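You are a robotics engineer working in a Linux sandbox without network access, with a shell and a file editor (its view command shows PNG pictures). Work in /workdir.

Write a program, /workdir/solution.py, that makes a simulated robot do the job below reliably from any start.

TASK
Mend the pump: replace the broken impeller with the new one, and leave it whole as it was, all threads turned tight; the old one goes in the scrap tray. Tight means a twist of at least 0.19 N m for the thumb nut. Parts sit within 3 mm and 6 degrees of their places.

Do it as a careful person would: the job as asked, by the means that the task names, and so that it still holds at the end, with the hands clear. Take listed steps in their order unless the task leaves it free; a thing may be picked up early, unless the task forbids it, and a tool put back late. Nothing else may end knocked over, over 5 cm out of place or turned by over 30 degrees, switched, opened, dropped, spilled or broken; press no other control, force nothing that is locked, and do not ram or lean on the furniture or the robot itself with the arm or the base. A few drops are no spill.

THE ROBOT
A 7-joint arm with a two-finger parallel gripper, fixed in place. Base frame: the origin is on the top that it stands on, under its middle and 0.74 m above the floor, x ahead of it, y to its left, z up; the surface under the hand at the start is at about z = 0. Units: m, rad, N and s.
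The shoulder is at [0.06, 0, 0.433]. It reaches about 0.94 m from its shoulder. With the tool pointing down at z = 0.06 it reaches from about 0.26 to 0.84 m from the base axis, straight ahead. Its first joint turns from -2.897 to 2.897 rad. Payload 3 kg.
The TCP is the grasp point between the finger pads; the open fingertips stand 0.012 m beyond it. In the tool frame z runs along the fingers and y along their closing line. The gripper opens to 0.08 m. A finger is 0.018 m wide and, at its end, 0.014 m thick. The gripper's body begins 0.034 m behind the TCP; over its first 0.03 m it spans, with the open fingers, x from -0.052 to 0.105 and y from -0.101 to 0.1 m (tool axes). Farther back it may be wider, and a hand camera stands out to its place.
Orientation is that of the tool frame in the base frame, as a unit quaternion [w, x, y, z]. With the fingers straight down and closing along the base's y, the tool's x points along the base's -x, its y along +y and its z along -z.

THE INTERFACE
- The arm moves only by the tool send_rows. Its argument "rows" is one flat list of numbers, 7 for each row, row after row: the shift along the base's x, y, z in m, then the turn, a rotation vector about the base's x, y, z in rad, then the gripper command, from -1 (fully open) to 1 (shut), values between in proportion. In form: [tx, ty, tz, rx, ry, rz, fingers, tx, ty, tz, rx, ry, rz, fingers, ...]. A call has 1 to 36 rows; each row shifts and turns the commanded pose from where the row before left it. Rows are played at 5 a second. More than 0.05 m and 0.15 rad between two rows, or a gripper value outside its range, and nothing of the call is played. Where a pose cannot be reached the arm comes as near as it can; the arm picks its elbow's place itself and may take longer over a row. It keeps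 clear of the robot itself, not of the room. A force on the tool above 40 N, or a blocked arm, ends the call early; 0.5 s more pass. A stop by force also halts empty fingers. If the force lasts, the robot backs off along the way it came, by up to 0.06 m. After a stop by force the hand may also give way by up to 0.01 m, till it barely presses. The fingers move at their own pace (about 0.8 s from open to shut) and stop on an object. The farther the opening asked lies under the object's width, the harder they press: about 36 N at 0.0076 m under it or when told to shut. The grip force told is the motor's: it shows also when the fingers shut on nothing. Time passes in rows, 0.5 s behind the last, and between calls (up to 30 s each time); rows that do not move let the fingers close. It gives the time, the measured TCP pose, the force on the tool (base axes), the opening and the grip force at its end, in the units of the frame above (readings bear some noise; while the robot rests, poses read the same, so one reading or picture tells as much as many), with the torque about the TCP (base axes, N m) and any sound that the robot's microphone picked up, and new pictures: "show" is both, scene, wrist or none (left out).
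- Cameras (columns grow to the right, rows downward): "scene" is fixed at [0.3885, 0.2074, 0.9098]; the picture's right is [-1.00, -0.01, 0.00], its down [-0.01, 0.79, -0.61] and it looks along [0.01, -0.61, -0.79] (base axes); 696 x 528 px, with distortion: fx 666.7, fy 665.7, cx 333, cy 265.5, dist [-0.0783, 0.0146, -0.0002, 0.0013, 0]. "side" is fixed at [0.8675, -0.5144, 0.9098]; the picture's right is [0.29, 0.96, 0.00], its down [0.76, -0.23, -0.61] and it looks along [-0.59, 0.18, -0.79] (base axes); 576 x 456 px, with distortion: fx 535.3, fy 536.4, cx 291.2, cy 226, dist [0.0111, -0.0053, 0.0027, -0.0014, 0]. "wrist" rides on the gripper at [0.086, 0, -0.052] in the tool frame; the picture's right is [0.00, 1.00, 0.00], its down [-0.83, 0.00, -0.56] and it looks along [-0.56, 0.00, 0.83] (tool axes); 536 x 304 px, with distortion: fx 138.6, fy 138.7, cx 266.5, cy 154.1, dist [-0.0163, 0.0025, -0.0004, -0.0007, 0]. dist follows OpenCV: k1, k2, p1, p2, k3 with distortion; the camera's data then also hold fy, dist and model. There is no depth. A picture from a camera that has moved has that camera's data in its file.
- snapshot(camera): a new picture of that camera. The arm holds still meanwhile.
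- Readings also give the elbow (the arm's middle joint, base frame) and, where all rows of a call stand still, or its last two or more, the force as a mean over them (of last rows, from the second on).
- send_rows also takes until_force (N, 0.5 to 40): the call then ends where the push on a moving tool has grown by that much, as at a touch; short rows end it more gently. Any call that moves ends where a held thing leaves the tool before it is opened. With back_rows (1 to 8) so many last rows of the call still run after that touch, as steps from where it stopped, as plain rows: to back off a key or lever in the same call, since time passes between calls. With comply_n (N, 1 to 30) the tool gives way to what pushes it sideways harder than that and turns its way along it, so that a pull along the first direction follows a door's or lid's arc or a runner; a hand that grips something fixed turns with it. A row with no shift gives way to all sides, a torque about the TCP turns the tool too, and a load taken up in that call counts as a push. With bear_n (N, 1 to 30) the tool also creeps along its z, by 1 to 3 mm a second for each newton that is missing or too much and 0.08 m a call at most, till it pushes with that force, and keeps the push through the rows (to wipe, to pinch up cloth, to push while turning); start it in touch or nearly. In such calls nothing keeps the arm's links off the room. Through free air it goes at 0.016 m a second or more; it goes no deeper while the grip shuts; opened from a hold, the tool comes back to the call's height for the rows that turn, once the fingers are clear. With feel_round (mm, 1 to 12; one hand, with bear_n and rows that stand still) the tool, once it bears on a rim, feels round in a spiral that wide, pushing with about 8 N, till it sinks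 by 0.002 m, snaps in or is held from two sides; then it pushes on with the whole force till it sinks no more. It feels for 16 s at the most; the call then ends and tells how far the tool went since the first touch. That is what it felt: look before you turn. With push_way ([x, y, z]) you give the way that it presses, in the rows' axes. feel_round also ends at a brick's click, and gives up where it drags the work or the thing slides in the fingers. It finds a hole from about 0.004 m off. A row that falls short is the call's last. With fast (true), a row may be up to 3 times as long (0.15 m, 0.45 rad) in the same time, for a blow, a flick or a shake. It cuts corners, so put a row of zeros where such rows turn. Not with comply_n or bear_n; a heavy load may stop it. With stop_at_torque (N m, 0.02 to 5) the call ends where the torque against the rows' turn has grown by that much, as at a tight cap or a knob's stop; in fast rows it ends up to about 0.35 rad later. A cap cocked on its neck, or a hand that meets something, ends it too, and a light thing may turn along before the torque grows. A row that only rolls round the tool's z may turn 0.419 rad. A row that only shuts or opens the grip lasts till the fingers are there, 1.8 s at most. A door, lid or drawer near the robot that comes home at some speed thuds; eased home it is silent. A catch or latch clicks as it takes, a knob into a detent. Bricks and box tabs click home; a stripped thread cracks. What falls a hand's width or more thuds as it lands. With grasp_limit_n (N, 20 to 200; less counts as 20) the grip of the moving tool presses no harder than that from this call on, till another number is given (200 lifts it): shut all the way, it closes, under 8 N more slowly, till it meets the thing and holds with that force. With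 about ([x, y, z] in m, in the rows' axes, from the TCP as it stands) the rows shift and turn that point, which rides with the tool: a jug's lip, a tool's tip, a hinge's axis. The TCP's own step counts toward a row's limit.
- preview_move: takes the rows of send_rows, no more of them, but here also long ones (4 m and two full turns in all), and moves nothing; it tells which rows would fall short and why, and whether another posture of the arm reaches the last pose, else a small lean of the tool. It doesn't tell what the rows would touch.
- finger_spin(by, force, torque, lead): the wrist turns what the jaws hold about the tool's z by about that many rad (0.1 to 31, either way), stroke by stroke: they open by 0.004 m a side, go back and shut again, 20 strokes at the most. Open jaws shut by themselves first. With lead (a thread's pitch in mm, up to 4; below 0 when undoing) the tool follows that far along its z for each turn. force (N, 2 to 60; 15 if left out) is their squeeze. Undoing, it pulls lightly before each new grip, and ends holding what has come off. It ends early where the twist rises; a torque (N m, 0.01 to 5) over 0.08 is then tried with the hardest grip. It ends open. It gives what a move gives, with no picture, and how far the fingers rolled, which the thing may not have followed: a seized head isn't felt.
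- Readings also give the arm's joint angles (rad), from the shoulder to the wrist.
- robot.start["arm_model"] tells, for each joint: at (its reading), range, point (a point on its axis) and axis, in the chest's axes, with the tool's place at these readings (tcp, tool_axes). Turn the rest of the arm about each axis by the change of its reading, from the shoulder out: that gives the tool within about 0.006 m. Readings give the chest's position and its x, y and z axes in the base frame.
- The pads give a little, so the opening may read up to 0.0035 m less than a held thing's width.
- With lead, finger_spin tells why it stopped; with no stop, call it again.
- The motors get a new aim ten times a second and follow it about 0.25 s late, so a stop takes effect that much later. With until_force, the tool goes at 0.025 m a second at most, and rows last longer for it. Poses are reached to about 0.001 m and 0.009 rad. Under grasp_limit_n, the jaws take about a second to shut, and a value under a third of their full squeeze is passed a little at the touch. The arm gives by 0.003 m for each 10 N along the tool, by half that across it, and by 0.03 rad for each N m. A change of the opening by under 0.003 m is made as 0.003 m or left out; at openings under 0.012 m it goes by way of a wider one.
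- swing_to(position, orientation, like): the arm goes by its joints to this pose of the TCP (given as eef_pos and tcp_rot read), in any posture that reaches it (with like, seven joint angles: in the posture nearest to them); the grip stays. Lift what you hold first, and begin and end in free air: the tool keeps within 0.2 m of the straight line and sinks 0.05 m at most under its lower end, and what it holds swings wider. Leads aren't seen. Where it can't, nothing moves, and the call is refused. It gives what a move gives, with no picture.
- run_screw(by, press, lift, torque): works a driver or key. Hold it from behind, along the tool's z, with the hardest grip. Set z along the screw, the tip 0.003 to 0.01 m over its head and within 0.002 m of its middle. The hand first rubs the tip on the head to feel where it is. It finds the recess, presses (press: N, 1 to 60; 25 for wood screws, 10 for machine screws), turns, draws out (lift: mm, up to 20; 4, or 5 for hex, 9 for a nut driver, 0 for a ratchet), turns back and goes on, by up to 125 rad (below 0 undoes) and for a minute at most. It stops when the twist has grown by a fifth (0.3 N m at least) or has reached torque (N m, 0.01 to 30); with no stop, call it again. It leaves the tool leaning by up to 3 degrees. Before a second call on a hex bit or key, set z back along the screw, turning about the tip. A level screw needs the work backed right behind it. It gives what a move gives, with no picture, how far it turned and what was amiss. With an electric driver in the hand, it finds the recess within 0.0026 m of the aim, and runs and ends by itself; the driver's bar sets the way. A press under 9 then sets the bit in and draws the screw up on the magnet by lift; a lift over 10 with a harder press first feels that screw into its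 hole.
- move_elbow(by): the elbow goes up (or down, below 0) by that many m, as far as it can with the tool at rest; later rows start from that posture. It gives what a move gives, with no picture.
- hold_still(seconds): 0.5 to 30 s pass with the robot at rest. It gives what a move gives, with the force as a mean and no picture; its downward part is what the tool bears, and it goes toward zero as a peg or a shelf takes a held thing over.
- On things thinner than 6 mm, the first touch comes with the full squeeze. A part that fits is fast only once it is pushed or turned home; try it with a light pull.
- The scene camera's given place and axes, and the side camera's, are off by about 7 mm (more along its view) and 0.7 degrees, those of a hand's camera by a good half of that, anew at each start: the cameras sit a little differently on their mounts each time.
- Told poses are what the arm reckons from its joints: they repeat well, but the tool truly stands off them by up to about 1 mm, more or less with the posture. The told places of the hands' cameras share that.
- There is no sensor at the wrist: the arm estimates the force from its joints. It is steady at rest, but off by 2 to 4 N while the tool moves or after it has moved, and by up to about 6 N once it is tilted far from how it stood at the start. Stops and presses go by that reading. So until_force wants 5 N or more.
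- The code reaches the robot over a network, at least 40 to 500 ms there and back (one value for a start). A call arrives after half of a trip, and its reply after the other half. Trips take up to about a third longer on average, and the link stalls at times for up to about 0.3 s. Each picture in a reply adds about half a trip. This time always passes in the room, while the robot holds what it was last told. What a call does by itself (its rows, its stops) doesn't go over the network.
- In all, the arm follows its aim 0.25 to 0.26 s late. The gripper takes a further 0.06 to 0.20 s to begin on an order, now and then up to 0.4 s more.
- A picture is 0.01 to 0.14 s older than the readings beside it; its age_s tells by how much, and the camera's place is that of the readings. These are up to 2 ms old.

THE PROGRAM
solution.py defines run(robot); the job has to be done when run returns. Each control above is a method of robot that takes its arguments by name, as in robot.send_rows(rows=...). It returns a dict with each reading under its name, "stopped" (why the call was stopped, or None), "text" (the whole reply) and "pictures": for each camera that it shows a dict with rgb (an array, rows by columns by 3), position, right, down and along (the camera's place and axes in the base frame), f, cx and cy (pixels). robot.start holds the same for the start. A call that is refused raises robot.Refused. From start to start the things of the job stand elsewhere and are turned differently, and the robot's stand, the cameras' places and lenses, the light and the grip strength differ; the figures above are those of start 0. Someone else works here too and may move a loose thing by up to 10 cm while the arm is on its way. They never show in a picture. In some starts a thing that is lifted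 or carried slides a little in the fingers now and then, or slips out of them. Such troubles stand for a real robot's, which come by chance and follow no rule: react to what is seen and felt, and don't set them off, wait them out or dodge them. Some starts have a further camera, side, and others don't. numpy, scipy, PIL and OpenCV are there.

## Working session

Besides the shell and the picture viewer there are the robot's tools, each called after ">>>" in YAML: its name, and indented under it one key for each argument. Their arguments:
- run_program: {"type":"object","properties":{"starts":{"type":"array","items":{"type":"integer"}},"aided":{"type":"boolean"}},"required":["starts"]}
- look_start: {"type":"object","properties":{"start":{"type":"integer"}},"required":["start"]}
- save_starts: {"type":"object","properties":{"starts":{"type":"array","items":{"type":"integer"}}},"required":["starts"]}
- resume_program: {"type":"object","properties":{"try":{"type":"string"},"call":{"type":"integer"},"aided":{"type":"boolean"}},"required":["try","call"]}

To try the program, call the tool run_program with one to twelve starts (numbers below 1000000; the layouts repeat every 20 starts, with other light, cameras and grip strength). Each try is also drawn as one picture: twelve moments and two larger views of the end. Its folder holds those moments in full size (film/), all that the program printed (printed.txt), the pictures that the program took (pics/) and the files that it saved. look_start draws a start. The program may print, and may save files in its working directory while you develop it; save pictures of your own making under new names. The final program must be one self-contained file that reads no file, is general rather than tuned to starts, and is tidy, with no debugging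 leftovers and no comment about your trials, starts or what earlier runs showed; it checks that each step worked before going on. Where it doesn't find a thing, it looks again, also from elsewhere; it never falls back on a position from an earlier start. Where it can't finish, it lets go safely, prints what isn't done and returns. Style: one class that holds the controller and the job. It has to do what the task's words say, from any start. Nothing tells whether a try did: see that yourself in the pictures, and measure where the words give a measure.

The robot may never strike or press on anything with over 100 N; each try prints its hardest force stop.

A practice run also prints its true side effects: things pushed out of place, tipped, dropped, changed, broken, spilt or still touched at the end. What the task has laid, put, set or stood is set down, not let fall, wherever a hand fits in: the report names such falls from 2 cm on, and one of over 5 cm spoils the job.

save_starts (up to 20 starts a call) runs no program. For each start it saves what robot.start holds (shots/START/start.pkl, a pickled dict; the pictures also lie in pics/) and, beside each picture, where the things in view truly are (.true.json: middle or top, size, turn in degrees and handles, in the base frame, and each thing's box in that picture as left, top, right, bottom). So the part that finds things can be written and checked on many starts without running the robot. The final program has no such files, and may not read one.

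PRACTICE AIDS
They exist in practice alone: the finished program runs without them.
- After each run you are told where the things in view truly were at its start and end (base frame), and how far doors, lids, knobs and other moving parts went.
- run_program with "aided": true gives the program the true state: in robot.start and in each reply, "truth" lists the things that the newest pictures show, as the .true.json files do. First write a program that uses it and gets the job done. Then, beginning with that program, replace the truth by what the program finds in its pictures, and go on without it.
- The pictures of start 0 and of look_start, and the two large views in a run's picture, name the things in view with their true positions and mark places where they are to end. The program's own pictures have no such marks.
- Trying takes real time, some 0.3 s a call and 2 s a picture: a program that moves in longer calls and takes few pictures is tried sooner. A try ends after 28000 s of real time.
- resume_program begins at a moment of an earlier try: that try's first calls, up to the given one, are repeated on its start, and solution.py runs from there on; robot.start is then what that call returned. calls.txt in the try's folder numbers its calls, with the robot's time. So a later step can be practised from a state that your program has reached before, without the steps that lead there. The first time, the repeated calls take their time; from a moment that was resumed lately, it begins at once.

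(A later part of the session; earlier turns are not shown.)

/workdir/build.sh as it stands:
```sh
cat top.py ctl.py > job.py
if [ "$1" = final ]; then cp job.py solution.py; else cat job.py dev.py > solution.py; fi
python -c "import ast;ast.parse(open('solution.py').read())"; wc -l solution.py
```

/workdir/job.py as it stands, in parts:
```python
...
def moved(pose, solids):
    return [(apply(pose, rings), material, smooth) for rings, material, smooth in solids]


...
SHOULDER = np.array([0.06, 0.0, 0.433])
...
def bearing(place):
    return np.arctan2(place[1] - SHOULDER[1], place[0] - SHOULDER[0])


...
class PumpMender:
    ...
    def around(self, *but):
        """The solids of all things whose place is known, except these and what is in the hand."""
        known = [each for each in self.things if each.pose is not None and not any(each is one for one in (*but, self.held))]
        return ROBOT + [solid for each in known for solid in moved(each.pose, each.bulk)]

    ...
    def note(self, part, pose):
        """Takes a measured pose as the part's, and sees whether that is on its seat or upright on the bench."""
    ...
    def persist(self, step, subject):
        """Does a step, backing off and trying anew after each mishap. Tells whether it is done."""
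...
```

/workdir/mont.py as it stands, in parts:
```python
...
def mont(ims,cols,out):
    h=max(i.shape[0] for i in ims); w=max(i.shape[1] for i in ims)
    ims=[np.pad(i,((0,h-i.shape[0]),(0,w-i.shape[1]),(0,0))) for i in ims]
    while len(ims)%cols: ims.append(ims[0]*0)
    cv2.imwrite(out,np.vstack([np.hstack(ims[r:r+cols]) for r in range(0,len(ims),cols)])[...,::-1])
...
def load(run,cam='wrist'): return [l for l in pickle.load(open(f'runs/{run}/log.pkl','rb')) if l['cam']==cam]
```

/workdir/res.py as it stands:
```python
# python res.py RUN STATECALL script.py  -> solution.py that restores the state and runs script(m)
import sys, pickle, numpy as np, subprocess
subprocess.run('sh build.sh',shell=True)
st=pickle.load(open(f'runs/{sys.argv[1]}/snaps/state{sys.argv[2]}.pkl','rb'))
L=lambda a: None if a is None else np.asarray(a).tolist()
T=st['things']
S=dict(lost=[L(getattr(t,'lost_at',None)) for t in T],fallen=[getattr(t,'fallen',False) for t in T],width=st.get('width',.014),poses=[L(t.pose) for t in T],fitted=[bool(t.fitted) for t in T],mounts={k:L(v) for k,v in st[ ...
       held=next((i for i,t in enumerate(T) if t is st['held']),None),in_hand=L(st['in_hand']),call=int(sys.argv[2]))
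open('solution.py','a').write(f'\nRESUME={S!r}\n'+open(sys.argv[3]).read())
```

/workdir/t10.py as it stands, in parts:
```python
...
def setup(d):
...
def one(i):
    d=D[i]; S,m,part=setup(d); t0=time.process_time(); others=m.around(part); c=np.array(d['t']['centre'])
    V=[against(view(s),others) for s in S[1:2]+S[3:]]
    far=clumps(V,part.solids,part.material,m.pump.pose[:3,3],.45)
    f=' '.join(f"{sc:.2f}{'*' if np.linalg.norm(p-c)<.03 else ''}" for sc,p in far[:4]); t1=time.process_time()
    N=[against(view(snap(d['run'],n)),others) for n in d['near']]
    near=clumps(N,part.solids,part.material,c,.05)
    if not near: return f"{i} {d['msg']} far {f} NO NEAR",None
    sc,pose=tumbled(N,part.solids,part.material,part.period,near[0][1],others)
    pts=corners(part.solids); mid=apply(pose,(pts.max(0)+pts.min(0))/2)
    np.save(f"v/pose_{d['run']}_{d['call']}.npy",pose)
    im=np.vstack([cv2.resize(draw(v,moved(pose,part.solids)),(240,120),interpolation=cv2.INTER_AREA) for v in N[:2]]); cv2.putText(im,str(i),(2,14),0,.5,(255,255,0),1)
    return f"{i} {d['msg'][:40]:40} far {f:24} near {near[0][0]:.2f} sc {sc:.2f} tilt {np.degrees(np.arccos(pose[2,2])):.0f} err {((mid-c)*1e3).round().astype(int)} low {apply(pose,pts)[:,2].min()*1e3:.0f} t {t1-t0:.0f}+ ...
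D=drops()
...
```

```bash
cd /workdir; for s in 29 35 43 41 42 27; do echo == $s; grep -B3 -A26 -m1 "slipped" runs/020_start$s/log.txt | grep -v "snap \|^ *fit" | cut -c1-210; done
```

```text
== 29
      true in hand [-14.   0.   3.] tilt 0
#146 send17  t=239.0 p=[0.2941, -0.2572, 0.1324] y=185 pi=-0 q=[ 0.2  2.8 -0.4] F=[-0.1, -0.2, -1.4] Tz=0.1 gap=0.0 heard: thud|stopped in row 13: the held thing left the tool; the commanded pose is now the mea
! put_down  the housing slipped out of the fingers
! take_off housing the housing slipped out of the fingers
> back_off 
#147 send1  t=240.4 p=[0.2941, -0.2573, 0.1324] y=185 pi=0 q=[ 0.2  2.8 -0.4] F=[-0.1, -0.1, -1.4] Tz=0.09 gap=0.0736 
#148 send2  t=241.4 p=[0.2936, -0.2569, 0.16] y=185 pi=-0 q=[ 0.5  2.9 -0.6] F=[0.5, 0.6, -0.7] Tz=0.06 gap=0.0736 
> take_off housing
> hunt housing
#149 send3  t=242.6 p=[0.2939, -0.2565, 0.1998] y=185 pi=-0 q=[ 0.7  2.9 -1. ] F=[1.0, 1.9, 0.4] Tz=-0.05 gap=0.0736 
      clumps [(0.31, [0.23, -0.323, 0.048]), (0.12, [0.5, -0.418, 0.024]), (0.11, [0.47, -0.353, 0.084])]
> examine housing
#153 send23  t=249.7 p=[0.2312, -0.3221, 0.1379] y=46 pi=0 q=[0.3 2.8 1.7] F=[1.8, 1.5, 2.1] Tz=0.11 gap=0.0796 
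#155 send19  t=254.6 p=[0.2295, -0.3219, 0.1383] y=165 pi=0 q=[ 0.7  2.7 -0.1] F=[1.4, 0.1, -0.8] Tz=0.0 gap=0.0796 
#157 send19  t=259.4 p=[0.2297, -0.3222, 0.1382] y=286 pi=0 q=[ 0.9  2.7 -2. ] F=[0.5, -0.7, 0.6] Tz=0.06 gap=0.0796 
      clumps [(0.28, [0.23, -0.328, 0.048])]
      tumbled 0.43 (0.2470,-0.3333,0.0430,89.5) tilt 120
      truth [('pump housing', [0.214, -0.329, 0.037], 120)]
> set_right housing
> reaches 
Traceback (most recent call last):
  File "solution.py", line 1226, in run
    else: m.mend()
== 35
      true in hand [-1. -0. 24.] tilt 0
#75 send17  t=145.7 p=[0.5901, 0.3199, 0.1529] y=325 pi=-0 q=[ 0.6  1.9 -1.6] F=[1.8, -2.4, 0.4] Tz=-0.07 gap=0.0 stopped in row 10: the held thing left the tool; the commanded pose is now the measured one
! put_down  the thumb nut slipped out of the fingers
! take_off thumb nut the thumb nut slipped out of the fingers
> back_off 
#76 send1  t=147.1 p=[0.5901, 0.3199, 0.1528] y=325 pi=-0 q=[ 0.6  1.9 -1.6] F=[1.0, -3.0, -0.4] Tz=-0.06 gap=0.04 
#77 send1  t=148.1 p=[0.5899, 0.3195, 0.1598] y=325 pi=-0 q=[ 0.6  1.9 -1.6] F=[1.7, -0.9, -2.2] Tz=-0.16 gap=0.04 
> take_off thumb nut
> hunt thumb nut
#78 send3  t=149.5 p=[0.5906, 0.3195, 0.2002] y=324 pi=-0 q=[ 0.6  1.9 -1.6] F=[0.7, -1.0, -2.7] Tz=-0.16 gap=0.04 
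      clumps [(0.27, [0.581, 0.299, 0.012]), (0.16, [0.661, 0.214, 0.024]), (0.16, [0.676, 0.179, 0.06])]
> examine thumb nut
#82 send30  t=159.6 p=[0.5793, 0.3004, 0.1385] y=138 pi=0 q=[0.  2.  1.3] F=[1.5, -0.4, 0.0] Tz=-0.15 gap=0.08 
#83 send2  t=160.8 p=[0.5803, 0.2986, 0.076] y=137 pi=0 q=[0.  1.9 1.3] F=[0.6, 0.4, 0.4] Tz=-0.13 gap=0.08 
#85 send21  t=166.9 p=[0.5799, 0.2989, 0.1063] y=258 pi=-0 q=[ 0.4  2.  -0.5] F=[2.6, -1.9, -1.1] Tz=0.04 gap=0.08 
#87 send19  t=172.3 p=[0.5801, 0.2988, 0.1168] y=378 pi=-0 q=[ 0.7  1.9 -2.4] F=[1.6, -0.8, -1.4] Tz=-0.34 gap=0.08 
      clumps [(0.32, [0.576, 0.294, 0.012]), (0.11, [0.626, 0.239, 0.036]), (0.08, [0.536, 0.329, 0.084])]
      tumbled 0.44 (0.5796,0.3063,0.0087,-61.4) tilt 84
      truth [('thumb nut', [0.654, 0.19, 0.091], 0), ('thumb nut', [0.569, 0.283, 0.011], 84)]
> set_right thumb nut
> reaches 
Traceback (most recent call last):
  File "solution.py", line 1226, in run
== 43
#208 send4 {'until_force': 15} t=359.3 p=[0.2177, 0.5676, 0.0683] y=300 pi=0 q=[ 0.4  1.9 -0.4] F=[0.4, -0.3, 1.5] Tz=-0.04 gap=0.0248 
> slide_on thumb nut
#209 send14  t=361.5 p=[0.2347, 0.5476, 0.1511] y=295 pi=-0 q=[ 0.5  2.1 -0.4] F=[0.3, -0.2, 1.8] Tz=-0.09 gap=0.0 heard: thud|stopped in row 7: the held thing left the tool; the commanded pose is now the measu
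! slide_on thumb nut the thumb nut slipped out of the fingers
! refit thumb nut the thumb nut slipped out of the fingers
! tighten thumb nut the thumb nut slipped out of the fingers
> back_off 
#210 send1  t=362.8 p=[0.2352, 0.5476, 0.1508] y=295 pi=-0 q=[ 0.5  2.1 -0.4] F=[0.5, -0.3, 1.8] Tz=-0.04 gap=0.0408 
#211 send1  t=363.7 p=[0.2346, 0.5471, 0.1599] y=295 pi=-0 q=[ 0.5  2.1 -0.4] F=[1.1, 0.7, 1.1] Tz=0.03 gap=0.0408 
> tighten thumb nut
> refit thumb nut
> hunt thumb nut
#212 send3  t=365.0 p=[0.2351, 0.5472, 0.2009] y=295 pi=-0 q=[ 0.5  2.1 -0.4] F=[0.0, 1.9, 0.1] Tz=-0.08 gap=0.0408 
      clumps [(0.32, [0.294, 0.704, 0.012]), (0.17, [0.114, 0.334, 0.024]), (0.13, [0.419, 0.494, 0.036])]
> examine thumb nut
#216 send21  t=372.7 p=[0.2924, 0.7039, 0.0761] y=180 pi=-0 q=[0.1 1.2 1.3] F=[0.9, 1.2, 3.1] Tz=0.04 gap=0.0799 
#218 send19  t=378.0 p=[0.2941, 0.7035, 0.0757] y=299 pi=-0 q=[ 0.4  1.2 -0.6] F=[0.1, 0.2, 1.5] Tz=0.05 gap=0.0799 
#220 send19  t=383.4 p=[0.2948, 0.7036, 0.0762] y=420 pi=-0 q=[ 0.7  1.2 -2.6] F=[0.7, 0.3, 2.5] Tz=0.08 gap=0.0799 
      clumps [(0.31, [0.289, 0.694, 0.012]), (0.08, [0.254, 0.644, 0.084]), (0.08, [0.239, 0.699, 0.072])]
      tumbled 0.44 (0.2976,0.7111,0.0079,-155.3) tilt 82
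      truth [('thumb nut', [0.299, 0.638, 0.025], 0), ('thumb nut', [0.285, 0.69, 0.011], 84)]
> set_right thumb nut
> reaches 
Traceback (most recent call last):
== 41
      true in hand [-14.  -0.   2.] tilt 1
#146 send18  t=258.4 p=[0.5631, 0.5256, 0.0525] y=279 pi=-0 q=[ 0.4  1.3 -0.7] F=[-1.0, 0.6, -1.1] Tz=0.02 gap=0.0269 stopped in row 18: the held thing left the tool; the commanded pose is now the measured one
! put_down  the housing slipped out of the fingers
! take_off housing the housing slipped out of the fingers
> back_off 
#147 send1  t=260.1 p=[0.5627, 0.5256, 0.0525] y=279 pi=-0 q=[ 0.4  1.3 -0.7] F=[-1.2, 0.7, -1.3] Tz=-0.06 gap=0.0731 
#148 send6  t=262.1 p=[0.5632, 0.5249, 0.1595] y=279 pi=-0 q=[ 0.4  1.4 -0.7] F=[-1.5, 0.7, -0.2] Tz=-0.02 gap=0.0731 
> take_off housing
> hunt housing
#149 send3  t=263.4 p=[0.563, 0.5257, 0.1994] y=279 pi=-0 q=[ 0.4  1.4 -0.7] F=[-1.2, 0.5, -0.8] Tz=0.01 gap=0.0731 
      clumps [(0.28, [0.568, 0.49, 0.036]), (0.12, [0.568, 0.295, 0.108]), (0.09, [0.463, 0.145, 0.084])]
> examine housing
#153 send22  t=270.9 p=[0.5687, 0.4891, 0.1267] y=152 pi=-0 q=[0.  1.5 1.3] F=[-0.1, 1.8, -0.1] Tz=0.06 gap=0.0801 
#155 send19  t=275.9 p=[0.569, 0.4909, 0.126] y=272 pi=0 q=[ 0.4  1.5 -0.6] F=[-1.2, 1.1, 0.1] Tz=0.06 gap=0.0801 
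#157 send18  t=280.9 p=[0.567, 0.4909, 0.1261] y=393 pi=-0 q=[ 0.7  1.5 -2.5] F=[-0.8, 0.5, -0.3] Tz=-0.06 gap=0.0801 
      clumps [(0.3, [0.573, 0.495, 0.036])]
      tumbled 0.56 (0.5764,0.4933,0.0001,-157.0) tilt 0
      truth [('pump housing', [0.57, 0.507, 0.03], 0)]
> scrap broken impeller
#159 send22  t=306.4 p=[0.5729, 0.2747, 0.1376] y=254 pi=-0 q=[ 0.3  2.1 -0.5] F=[-0.8, 1.7, -0.8] Tz=-0.07 gap=0.0287 
#160 send1  t=307.3 p=[0.5739, 0.2753, 0.1223] y=255 pi=-0 q=[ 0.3  2.  -0.5] F=[-0.6, 1.6, -0.2] Tz=0.13 gap=0.0287 
#161 send10 {'until_force': 6} t=309.9 p=[0.5729, 0.2754, 0.0925] y=255 pi=-0 q=[ 0.3  2.  -0.5] F=[-0.7, 0.3, 0.3] Tz=0.04 gap=0.0287 
#162 send1  t=311.0 p=[0.5729, 0.2754, 0.0926] y=255 pi=-0 q=[ 0.3  2.  -0.5] F=[-0.5, 0.3, 0.5] Tz=0.05 gap=0.0133 
== 42
#192 send4 {'until_force': 15} t=313.6 p=[0.46, -0.6163, 0.0514] y=176 pi=0 q=[ 0.3  1.2 -0.7] F=[-0.1, 0.4, 0.2] Tz=-0.01 gap=0.0577 
> slide_on housing
#193 send17  t=315.3 p=[0.4597, -0.6162, 0.1391] y=176 pi=0 q=[ 0.4  1.3 -0.7] F=[1.1, 1.4, -0.6] Tz=-0.09 gap=0.0 stopped in row 5: the held thing left the tool; the commanded pose is now the measured one
! slide_on housing the housing slipped out of the fingers
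! refit housing the housing slipped out of the fingers
> back_off 
#194 send1  t=316.7 p=[0.4596, -0.6165, 0.1389] y=176 pi=0 q=[ 0.4  1.3 -0.7] F=[1.0, 1.4, -0.9] Tz=-0.12 gap=0.0741 
#195 send2  t=317.7 p=[0.4599, -0.6161, 0.1601] y=176 pi=0 q=[ 0.4  1.3 -0.7] F=[1.6, 1.5, -0.8] Tz=-0.2 gap=0.0741 
> refit housing
> hunt housing
#196 send2  t=318.7 p=[0.4594, -0.6158, 0.2002] y=176 pi=-0 q=[ 0.4  1.4 -0.7] F=[0.2, 0.2, -1.4] Tz=-0.13 gap=0.0741 
      clumps [(0.27, [0.444, -0.601, 0.012]), (0.11, [0.359, -0.481, 0.096]), (0.11, [0.439, -0.391, 0.048])]
> examine housing
#200 send22  t=325.9 p=[0.4449, -0.6018, 0.1026] y=51 pi=0 q=[0.  1.4 1.3] F=[-0.4, 1.2, 0.6] Tz=-0.17 gap=0.08 
#202 send19  t=330.9 p=[0.4441, -0.6011, 0.1015] y=170 pi=-0 q=[ 0.4  1.4 -0.6] F=[0.5, 1.6, 0.8] Tz=-0.07 gap=0.08 
#204 send19  t=335.9 p=[0.4443, -0.6011, 0.102] y=291 pi=0 q=[ 0.7  1.4 -2.5] F=[-0.2, -0.4, -0.4] Tz=-0.04 gap=0.08 
      clumps [(0.29, [0.439, -0.601, 0.036])]
      tumbled 0.49 (0.4413,-0.5991,-0.0001,87.2) tilt 0
      truth [('pump housing', [0.457, -0.6, 0.03], 0)]
> pick_up housing
#206 send18  t=362.9 p=[0.4417, -0.5994, 0.0773] y=177 pi=-0 q=[ 0.4  1.4 -0.7] F=[0.2, 1.1, -0.1] Tz=0.02 gap=0.08 
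      settle 7 ['0.51(0.4417,-0.5992,0.0000,86.9)']
#208 send2  t=364.5 p=[0.4414, -0.5992, 0.0779] y=177 pi=-0 q=[ 0.4  1.4 -0.7] F=[0.2, 1.7, -0.2] Tz=0.18 gap=0.08 
== 27
      true in hand [ 1.  1. 24.] tilt 0
#130 send27  t=256.0 p=[0.4193, -0.2499, 0.0676] y=213 pi=-0 q=[ 0.1  2.5 -0.7] F=[0.8, 1.0, 3.3] Tz=-0.04 gap=0.0246 
#131 send1  t=256.8 p=[0.4193, -0.2498, 0.0669] y=213 pi=-0 q=[ 0.1  2.5 -0.7] F=[0.3, 0.5, 3.2] Tz=-0.01 gap=0.0 stopped in row 1: the held thing left the tool; the commanded pose is now the measured one
! put_down  the thumb nut slipped out of the fingers
! take_off thumb nut the thumb nut slipped out of the fingers
> back_off 
#132 send1  t=258.2 p=[0.4198, -0.2498, 0.0666] y=213 pi=-0 q=[ 0.1  2.5 -0.7] F=[0.9, 0.6, 3.0] Tz=0.0 gap=0.04 
#133 send5  t=260.0 p=[0.4187, -0.2501, 0.1598] y=213 pi=-0 q=[ 0.4  2.6 -0.9] F=[1.2, 0.9, 1.4] Tz=-0.2 gap=0.04 
> take_off thumb nut
> hunt thumb nut
#134 send3  t=261.4 p=[0.4187, -0.2496, 0.201] y=213 pi=-0 q=[ 0.5  2.6 -1. ] F=[1.3, 0.3, 1.1] Tz=-0.17 gap=0.04 
      clumps [(0.24, [0.413, -0.256, 0.012]), (0.18, [0.448, -0.136, 0.024]), (0.16, [0.493, -0.171, 0.084])]
> examine thumb nut
#138 send25  t=270.5 p=[0.4137, -0.2564, 0.0758] y=72 pi=-0 q=[0.  2.5 1.4] F=[1.6, -0.3, 1.6] Tz=-0.14 gap=0.0801 
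#140 send19  t=276.0 p=[0.4111, -0.2561, 0.0756] y=192 pi=0 q=[ 0.3  2.4 -0.1] F=[-0.8, 0.4, 0.4] Tz=0.07 gap=0.0801 
#142 send19  t=281.6 p=[0.413, -0.2564, 0.0764] y=312 pi=-0 q=[ 0.6  2.4 -2. ] F=[1.0, -1.2, 1.8] Tz=-0.11 gap=0.0801 
      clumps [(0.29, [0.418, -0.251, 0.012]), (0.11, [0.438, -0.216, 0.072]), (0.08, [0.363, -0.266, 0.084])]
      tumbled 0.56 (0.4194,-0.2501,-0.0000,-120.0) tilt 0
      truth [('thumb nut', [0.419, -0.251, 0.025], 0), ('thumb nut', [0.501, 0.049, 0.025], 0)]
> take_off housing
#144 send11  t=290.0 p=[0.5007, -0.1089, 0.1374] y=270 pi=0 q=[ 0.7  2.4 -1.1] F=[1.9, 0.1, 1.2] Tz=-0.07 gap=0.0731 
#145 send1  t=291.0 p=[0.4997, -0.1109, 0.1226] y=270 pi=0 q=[ 0.7  2.4 -1.1] F=[0.4, 0.8, 2.0] Tz=0.04 gap=0.0731 
#146 send11 {'until_force': 6} t=294.0 p=[0.501, -0.1103, 0.0932] y=270 pi=0 q=[ 0.6  2.4 -1. ] F=[1.1, 1.6, 2.4] Tz=0.04 gap=0.0731 
#147 send1  t=295.8 p=[0.5009, -0.1101, 0.093] y=270 pi=0 q=[ 0.6  2.4 -1. ] F=[1.2, 1.8, 2.6] Tz=0.06 gap=0.0577 
```

```bash
cd /workdir; ls runs/020_start{29,35,43}/snaps/state*; cat > s4.py <<'E'
def script(m):
    for part in (*m.nuts,m.housing,m.old,m.new):
        if part.pose is None or abs(part.pose[2,2]-1)>1e-6: print(part.name,m.persist(m.make_ready,part))
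E
python res.py 020_start35 88 s4.py
```

```text
runs/020_start29/snaps/state136.pkl
runs/020_start29/snaps/state146.pkl
runs/020_start29/snaps/state148.pkl
runs/020_start29/snaps/state158.pkl
runs/020_start29/snaps/state26.pkl
runs/020_start29/snaps/state81.pkl
runs/020_start35/snaps/state26.pkl
runs/020_start35/snaps/state75.pkl
runs/020_start35/snaps/state77.pkl
runs/020_start35/snaps/state88.pkl
runs/020_start43/snaps/state135.pkl
runs/020_start43/snaps/state151.pkl
runs/020_start43/snaps/state167.pkl
runs/020_start43/snaps/state184.pkl
runs/020_start43/snaps/state200.pkl
runs/020_start43/snaps/state209.pkl
runs/020_start43/snaps/state211.pkl
runs/020_start43/snaps/state221.pkl
runs/020_start43/snaps/state25.pkl
runs/020_start43/snaps/state80.pkl
1230 solution.py
```

>>> resume_program:
  try: "runs/020_start35"
  call: 88
  aided: true

```text
start 35: the program ran to its end; ended at 299 s after 74 calls; force stops 0; side effects: none; picture: runs/021_start35/film.png
truly, at the start (base frame, m): new impeller middle [0.465, 0.27, 0.013], turned -172.0 degrees; pump housing middle [0.6, 0.204, 0.09], turned 180.0 degrees; thumb nut middle [0.654, 0.19, 0.091], turned 180.0 degrees; thumb nut middle [0.546, 0.19, 0.091], turned 180.0 degrees; scrap top [0.248, 0.219, 0.004], turned -169.0 degrees; scrap tray middle [0.248, 0.219, 0.013], turned -169.0 degrees; leaflet middle [0.497, -0.065, 0.133], turned 172.0 degrees
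truly, at the end (base frame, m): new impeller middle [0.465, 0.27, 0.013], turned -172.0 degrees; pump housing middle [0.6, 0.204, 0.09], turned 180.0 degrees; thumb nut middle [0.654, 0.19, 0.091], turned 180.0 degrees; thumb nut middle [0.602, 0.351, 0.025], turned -106.0 degrees; scrap top [0.248, 0.219, 0.004], turned -169.0 degrees; scrap tray middle [0.248, 0.219, 0.013], turned -169.0 degrees; leaflet middle [0.497, -0.065, 0.133], turned 172.0 degrees
Mishap: the thumb nut slipped out of the fingers.
Mishap: the arm does not reach that far.
thumb nut True
```

```bash
cd /workdir; grep -v "snap \|^ *fit" runs/021_start35/log.txt | cut -c1-230 | head -90
```

```text
> set_right thumb nut
> reaches 
      = 1.0
#90 send22  t=181.7 p=[0.5779, 0.3051, 0.0639] y=247 pi=15 q=[ 0.3  1.7 -0.2] F=[1.8, -1.0, 0.8] Tz=-0.1 gap=0.0299 
#91 send17 {'until_force': 6} t=185.9 p=[0.5729, 0.2911, 0.0169] y=247 pi=15 q=[ 0.3  1.7 -0.2] F=[2.4, 2.5, 2.8] Tz=-0.07 gap=0.0299 
#92 send1  t=187.3 p=[0.573, 0.2911, 0.0168] y=247 pi=15 q=[ 0.3  1.7 -0.2] F=[2.8, 2.4, 2.8] Tz=-0.08 gap=0.0162 
#93 send6 {'until_force': 15} t=189.2 p=[0.5744, 0.295, 0.0458] y=247 pi=15 q=[ 0.3  1.7 -0.2] F=[1.0, -2.7, -1.2] Tz=-0.19 gap=0.0162 
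#94 send3  t=190.6 p=[0.5745, 0.2955, 0.1001] y=247 pi=15 q=[ 0.3  1.8 -0.3] F=[2.4, -0.7, -0.2] Tz=-0.28 gap=0.0162 
> put_down 
> feel_in_hand 
      true in hand [ 8. -1.  8.] tilt 83
      in_hand [-17.4  -0.    3.1] [0.99 0.   0.15]
      true in hand [ 8. -1.  8.] tilt 83
      true in hand [ 8. -1.  8.] tilt 83
      true in hand [ 8. -1.  8.] tilt 83
> reaches 
      = 0.0
> reaches 
      = 1.0
#101 send9  t=196.7 p=[0.6012, 0.3502, 0.0423] y=265 pi=50 q=[ 0.2  0.7 -0.5] F=[0.6, -1.7, 1.2] Tz=-0.06 gap=0.0165 
#102 send1  t=197.4 p=[0.6006, 0.3493, 0.0389] y=265 pi=50 q=[ 0.2  0.7 -0.6] F=[0.4, -1.8, 1.1] Tz=0.04 gap=0.0 stopped in row 1: the held thing left the tool; the commanded pose is now the measured one
! put_down  the thumb nut slipped out of the fingers
! set_right thumb nut the thumb nut slipped out of the fingers
> back_off 
#103 send1  t=198.8 p=[0.6006, 0.3494, 0.039] y=265 pi=50 q=[ 0.2  0.7 -0.5] F=[-0.1, -1.5, 1.4] Tz=0.06 gap=0.0319 
#104 send7  t=201.0 p=[0.6003, 0.349, 0.1604] y=265 pi=50 q=[ 0.2  1.1 -0.5] F=[0.7, -0.6, -0.4] Tz=-0.17 gap=0.0319 
> hunt thumb nut
#105 send2  t=202.2 p=[0.6001, 0.3492, 0.1992] y=265 pi=50 q=[ 0.2  1.1 -0.6] F=[1.1, -2.8, 0.7] Tz=-0.24 gap=0.0319 
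      clumps [(0.32, [0.576, 0.373, 0.012]), (0.13, [0.671, 0.183, 0.06]), (0.13, [0.656, 0.213, 0.024])]
> examine thumb nut
#109 send25  t=211.2 p=[0.5779, 0.373, 0.0764] y=133 pi=0 q=[0.  1.8 1.5] F=[1.3, 0.4, -0.1] Tz=-0.1 gap=0.08 
#111 send19  t=216.7 p=[0.5755, 0.3726, 0.076] y=253 pi=-0 q=[ 0.4  1.8 -0.3] F=[0.8, 1.4, -1.5] Tz=-0.19 gap=0.08 
#113 send19  t=222.2 p=[0.5756, 0.3725, 0.0762] y=373 pi=-0 q=[ 0.7  1.7 -2.2] F=[1.2, -0.6, -0.4] Tz=-0.22 gap=0.08 
      clumps [(0.34, [0.581, 0.378, 0.012]), (0.11, [0.571, 0.328, 0.072]), (0.09, [0.546, 0.413, 0.072])]
      tumbled 0.48 (0.5858,0.3797,0.0087,172.2) tilt 84
      truth [('thumb nut', [0.654, 0.19, 0.091], 0), ('thumb nut', [0.563, 0.367, 0.011], 84)]
> set_right thumb nut
> reaches 
      = 1.0
#116 send27  t=236.1 p=[0.541, 0.3582, 0.0651] y=207 pi=-20 q=[-0.1  2.1  0.3] F=[1.1, -0.9, -1.5] Tz=0.19 gap=0.0389 
#117 send17 {'until_force': 6} t=240.3 p=[0.5555, 0.364, 0.0174] y=207 pi=-20 q=[-0.1  2.   0.3] F=[0.9, -0.8, -1.1] Tz=0.05 gap=0.0389 
#118 send1  t=241.7 p=[0.5555, 0.3641, 0.0176] y=207 pi=-20 q=[-0.1  2.   0.3] F=[0.8, -0.5, -1.1] Tz=0.05 gap=0.0244 
#119 send6 {'until_force': 15} t=243.7 p=[0.5515, 0.3622, 0.046] y=207 pi=-20 q=[-0.1  2.   0.3] F=[1.8, -0.5, -2.8] Tz=-0.1 gap=0.0244 
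#120 send3  t=245.1 p=[0.5511, 0.3619, 0.0997] y=207 pi=-20 q=[-0.1  2.1  0.3] F=[2.5, -0.8, -2.6] Tz=-0.1 gap=0.0244 
> put_down 
> feel_in_hand 
      true in hand [-6.  0.  8.] tilt 83
      in_hand [-29.3  -0.   20.3] [ 0.9   0.   -0.45]
      true in hand [-6.  0.  8.] tilt 83
      true in hand [-6.  0.  8.] tilt 83
      true in hand [-6.  0.  8.] tilt 83
> reaches 
      = 0.0
> reaches 
      = 0.0
> reaches 
      = 0.0
> reaches 
      = 0.0
> reaches 
      = 0.0
> reaches 
      = 0.0
> reaches 
      = 0.0
> reaches 
      = 0.0
> reaches 
      = 0.0
> reaches 
      = 0.0
> reaches 
      = 0.0
> reaches 
      = 0.0
> reaches 
      = 1.0
#138 send19  t=257.1 p=[0.5417, 0.3407, 0.0558] y=268 pi=64 q=[-0.   1.  -0.5] F=[1.2, -0.7, 0.2] Tz=-0.24 gap=0.0244 
#139 send1  t=258.0 p=[0.5404, 0.3406, 0.0474] y=268 pi=64 q=[-0.   0.9 -0.5] F=[1.9, -1.6, 4.5] Tz=-0.18 gap=0.0244 
#140 send7 {'until_force': 6} t=260.2 p=[0.5413, 0.3408, 0.0336] y=268 pi=64 q=[-0.   0.9 -0.5] F=[2.9, -2.2, 4.0] Tz=-0.34 gap=0.0244 stopped in row 7: the force on the tool changed by as much as was asked; the commanded pose now
#141 send3 {'until_force': 6} t=261.6 p=[0.5414, 0.3408, 0.0336] y=268 pi=64 q=[-0.   0.9 -0.5] F=[3.2, -2.0, 3.1] Tz=-0.37 gap=0.0244 stopped in row 3: the force on the tool changed by as much as was asked; the commanded pose now
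#142 send1  t=262.8 p=[0.5414, 0.3408, 0.0335] y=268 pi=64 q=[-0.   0.9 -0.5] F=[3.4, -1.9, 2.5] Tz=-0.36 gap=0.0403 
#143 send4  t=264.4 p=[0.5407, 0.3704, 0.049] y=268 pi=63 q=[-0.3  0.5 -0.7] F=[0.8, -1.0, 2.9] Tz=-0.22 gap=0.0403 out of reach, approached as far as the arm can: row 4 (row 4: the arm is stretched; short by 0.012 m and 0.0 rad)
! put_down  the arm does not reach that far
! set_right thumb nut the arm does not reach that far
> back_off 
#144 send1  t=265.4 p=[0.5409, 0.3702, 0.0492] y=268 pi=63 q=[-0.3  0.5 -0.7] F=[0.8, -1.2, 2.8] Tz=-0.22 gap=0.0403 
#145 send6  t=267.4 p=[0.541, 0.3697, 0.1596] y=268 pi=63 q=[-0.3  1.  -0.7] F=[1.9, -0.5, 0.4] Tz=-0.37 gap=0.0403 
> set_right thumb nut
> reaches 
```

```bash
cd /workdir; grep -v "snap \|^ *fit" runs/021_start35/log.txt | cut -c1-230 | tail -n +89
```

```text
> set_right thumb nut
> reaches 
      = 1.0
#147 send13  t=276.2 p=[0.5413, 0.3358, 0.0809] y=251 pi=-0 q=[-0.1  2.  -0.7] F=[0.8, -1.2, -0.1] Tz=-0.18 gap=0.0403 
#148 send17 {'until_force': 6} t=280.4 p=[0.5415, 0.336, 0.0293] y=251 pi=-0 q=[-0.1  1.9 -0.8] F=[1.4, -1.5, -0.6] Tz=-0.15 gap=0.0403 
#149 send1  t=281.7 p=[0.5415, 0.336, 0.0294] y=251 pi=-0 q=[-0.1  1.9 -0.8] F=[1.5, -1.3, -0.3] Tz=-0.15 gap=0.0261 
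#150 send6 {'until_force': 15} t=283.8 p=[0.541, 0.3361, 0.0594] y=251 pi=-0 q=[-0.1  2.  -0.7] F=[1.4, -1.7, -2.9] Tz=-0.16 gap=0.0261 
#151 send3  t=285.1 p=[0.5407, 0.3362, 0.0998] y=251 pi=-0 q=[-0.1  2.  -0.7] F=[0.6, 0.9, 0.1] Tz=-0.07 gap=0.0261 
> put_down 
> feel_in_hand 
      true in hand [ 0. -0.  5.] tilt 0
      in_hand [-1.7 -0.1 30.4] [ 0.  0. -1.]
      true in hand [ 0. -0.  5.] tilt 0
      true in hand [ 0. -0.  5.] tilt 0
      true in hand [ 0. -0.  5.] tilt 0
#156 send12  t=291.1 p=[0.6017, 0.3506, 0.0506] y=311 pi=0 q=[ 0.1  1.7 -1.6] F=[1.1, -1.4, -0.5] Tz=-0.04 gap=0.0261 
#157 send1  t=292.1 p=[0.6007, 0.3503, 0.0426] y=311 pi=-0 q=[ 0.1  1.7 -1.6] F=[2.6, -2.0, 1.9] Tz=-0.08 gap=0.0261 
#158 send7 {'until_force': 6} t=294.3 p=[0.6009, 0.3506, 0.0297] y=311 pi=-0 q=[ 0.1  1.7 -1.6] F=[1.9, -1.1, -0.2] Tz=-0.15 gap=0.0258 stopped in row 7: the force on the tool changed by as much as was asked; the commanded pose no
#159 send3 {'until_force': 6} t=295.6 p=[0.6011, 0.3506, 0.0297] y=311 pi=0 q=[ 0.1  1.7 -1.6] F=[1.4, -1.3, -1.6] Tz=-0.21 gap=0.0258 stopped in row 3: the force on the tool changed by as much as was asked; the commanded pose now
#160 send1  t=296.8 p=[0.6011, 0.3506, 0.0297] y=311 pi=0 q=[ 0.1  1.7 -1.6] F=[1.5, -1.4, -1.8] Tz=-0.19 gap=0.0418 
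#161 send3  t=298.2 p=[0.6005, 0.35, 0.0743] y=311 pi=0 q=[ 0.1  1.8 -1.6] F=[1.8, -1.0, 0.7] Tz=-0.15 gap=0.0418 
      settle 2 ['0.61(0.6022,0.3508,0.0000,0.0)']
END [('pump', '(0.6008,0.1904,0.0000,179.6)'), ('scrap tray', '(0.2447,0.2193,0.0000,11.0)'), ('leaflet', '(0.5035,-0.0496,0.0000,172.6)'), ('thumb nut', '(0.6022,0.3508,0.0000,0.0)'), ('thumb nut', '(0.6548,0.1900,0.0660,179.6)')
```

View /workdir/runs/021_start35/film.png

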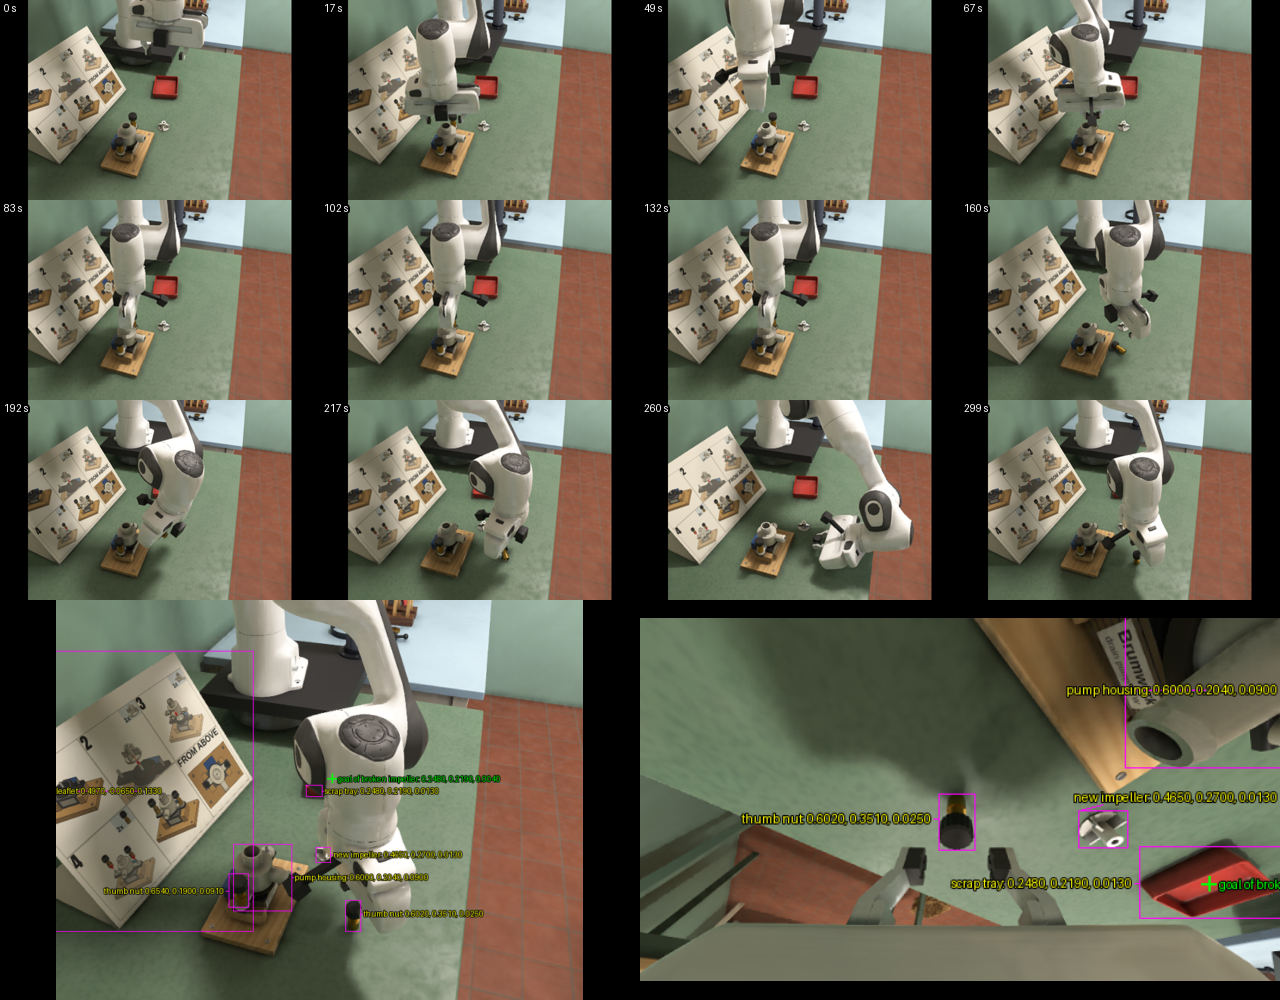

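```bash
cd /workdir; cat > t12.py <<'E'
from t10 import *
ims=[]
for i in map(int,sys.argv[1:]):
    d=D[i]; S,m,part=setup(d); m.note(part,np.load(f"v/pose_{d['run']}_{d['call']}.npy"))
    im=np.full((500,500,3),255,np.uint8); c=part.pose[:2,3]
    for sol,col in ((m.around(part),(0,0,0)),(moved(part.pose,part.solids),(255,0,0))):
        for rings,_,_ in sol:
            h=cv2.convexHull(((rings.reshape(-1,3)[:,:2]-c)*(1000,-1000)+250).astype(np.int32)); cv2.polylines(im,[h],True,col,1)
    cv2.putText(im,f"{i} {d['name']} r={np.linalg.norm(c-SHOULDER[:2]):.2f} b={np.degrees(bearing(c)):.0f}",(2,14),0,.5,(0,0,255),1); ims.append(im)
mont(ims,4,'v/a.png')
E
python t12.py 20 34 35 45 1 46 24 42
```

```text
(no output)
```

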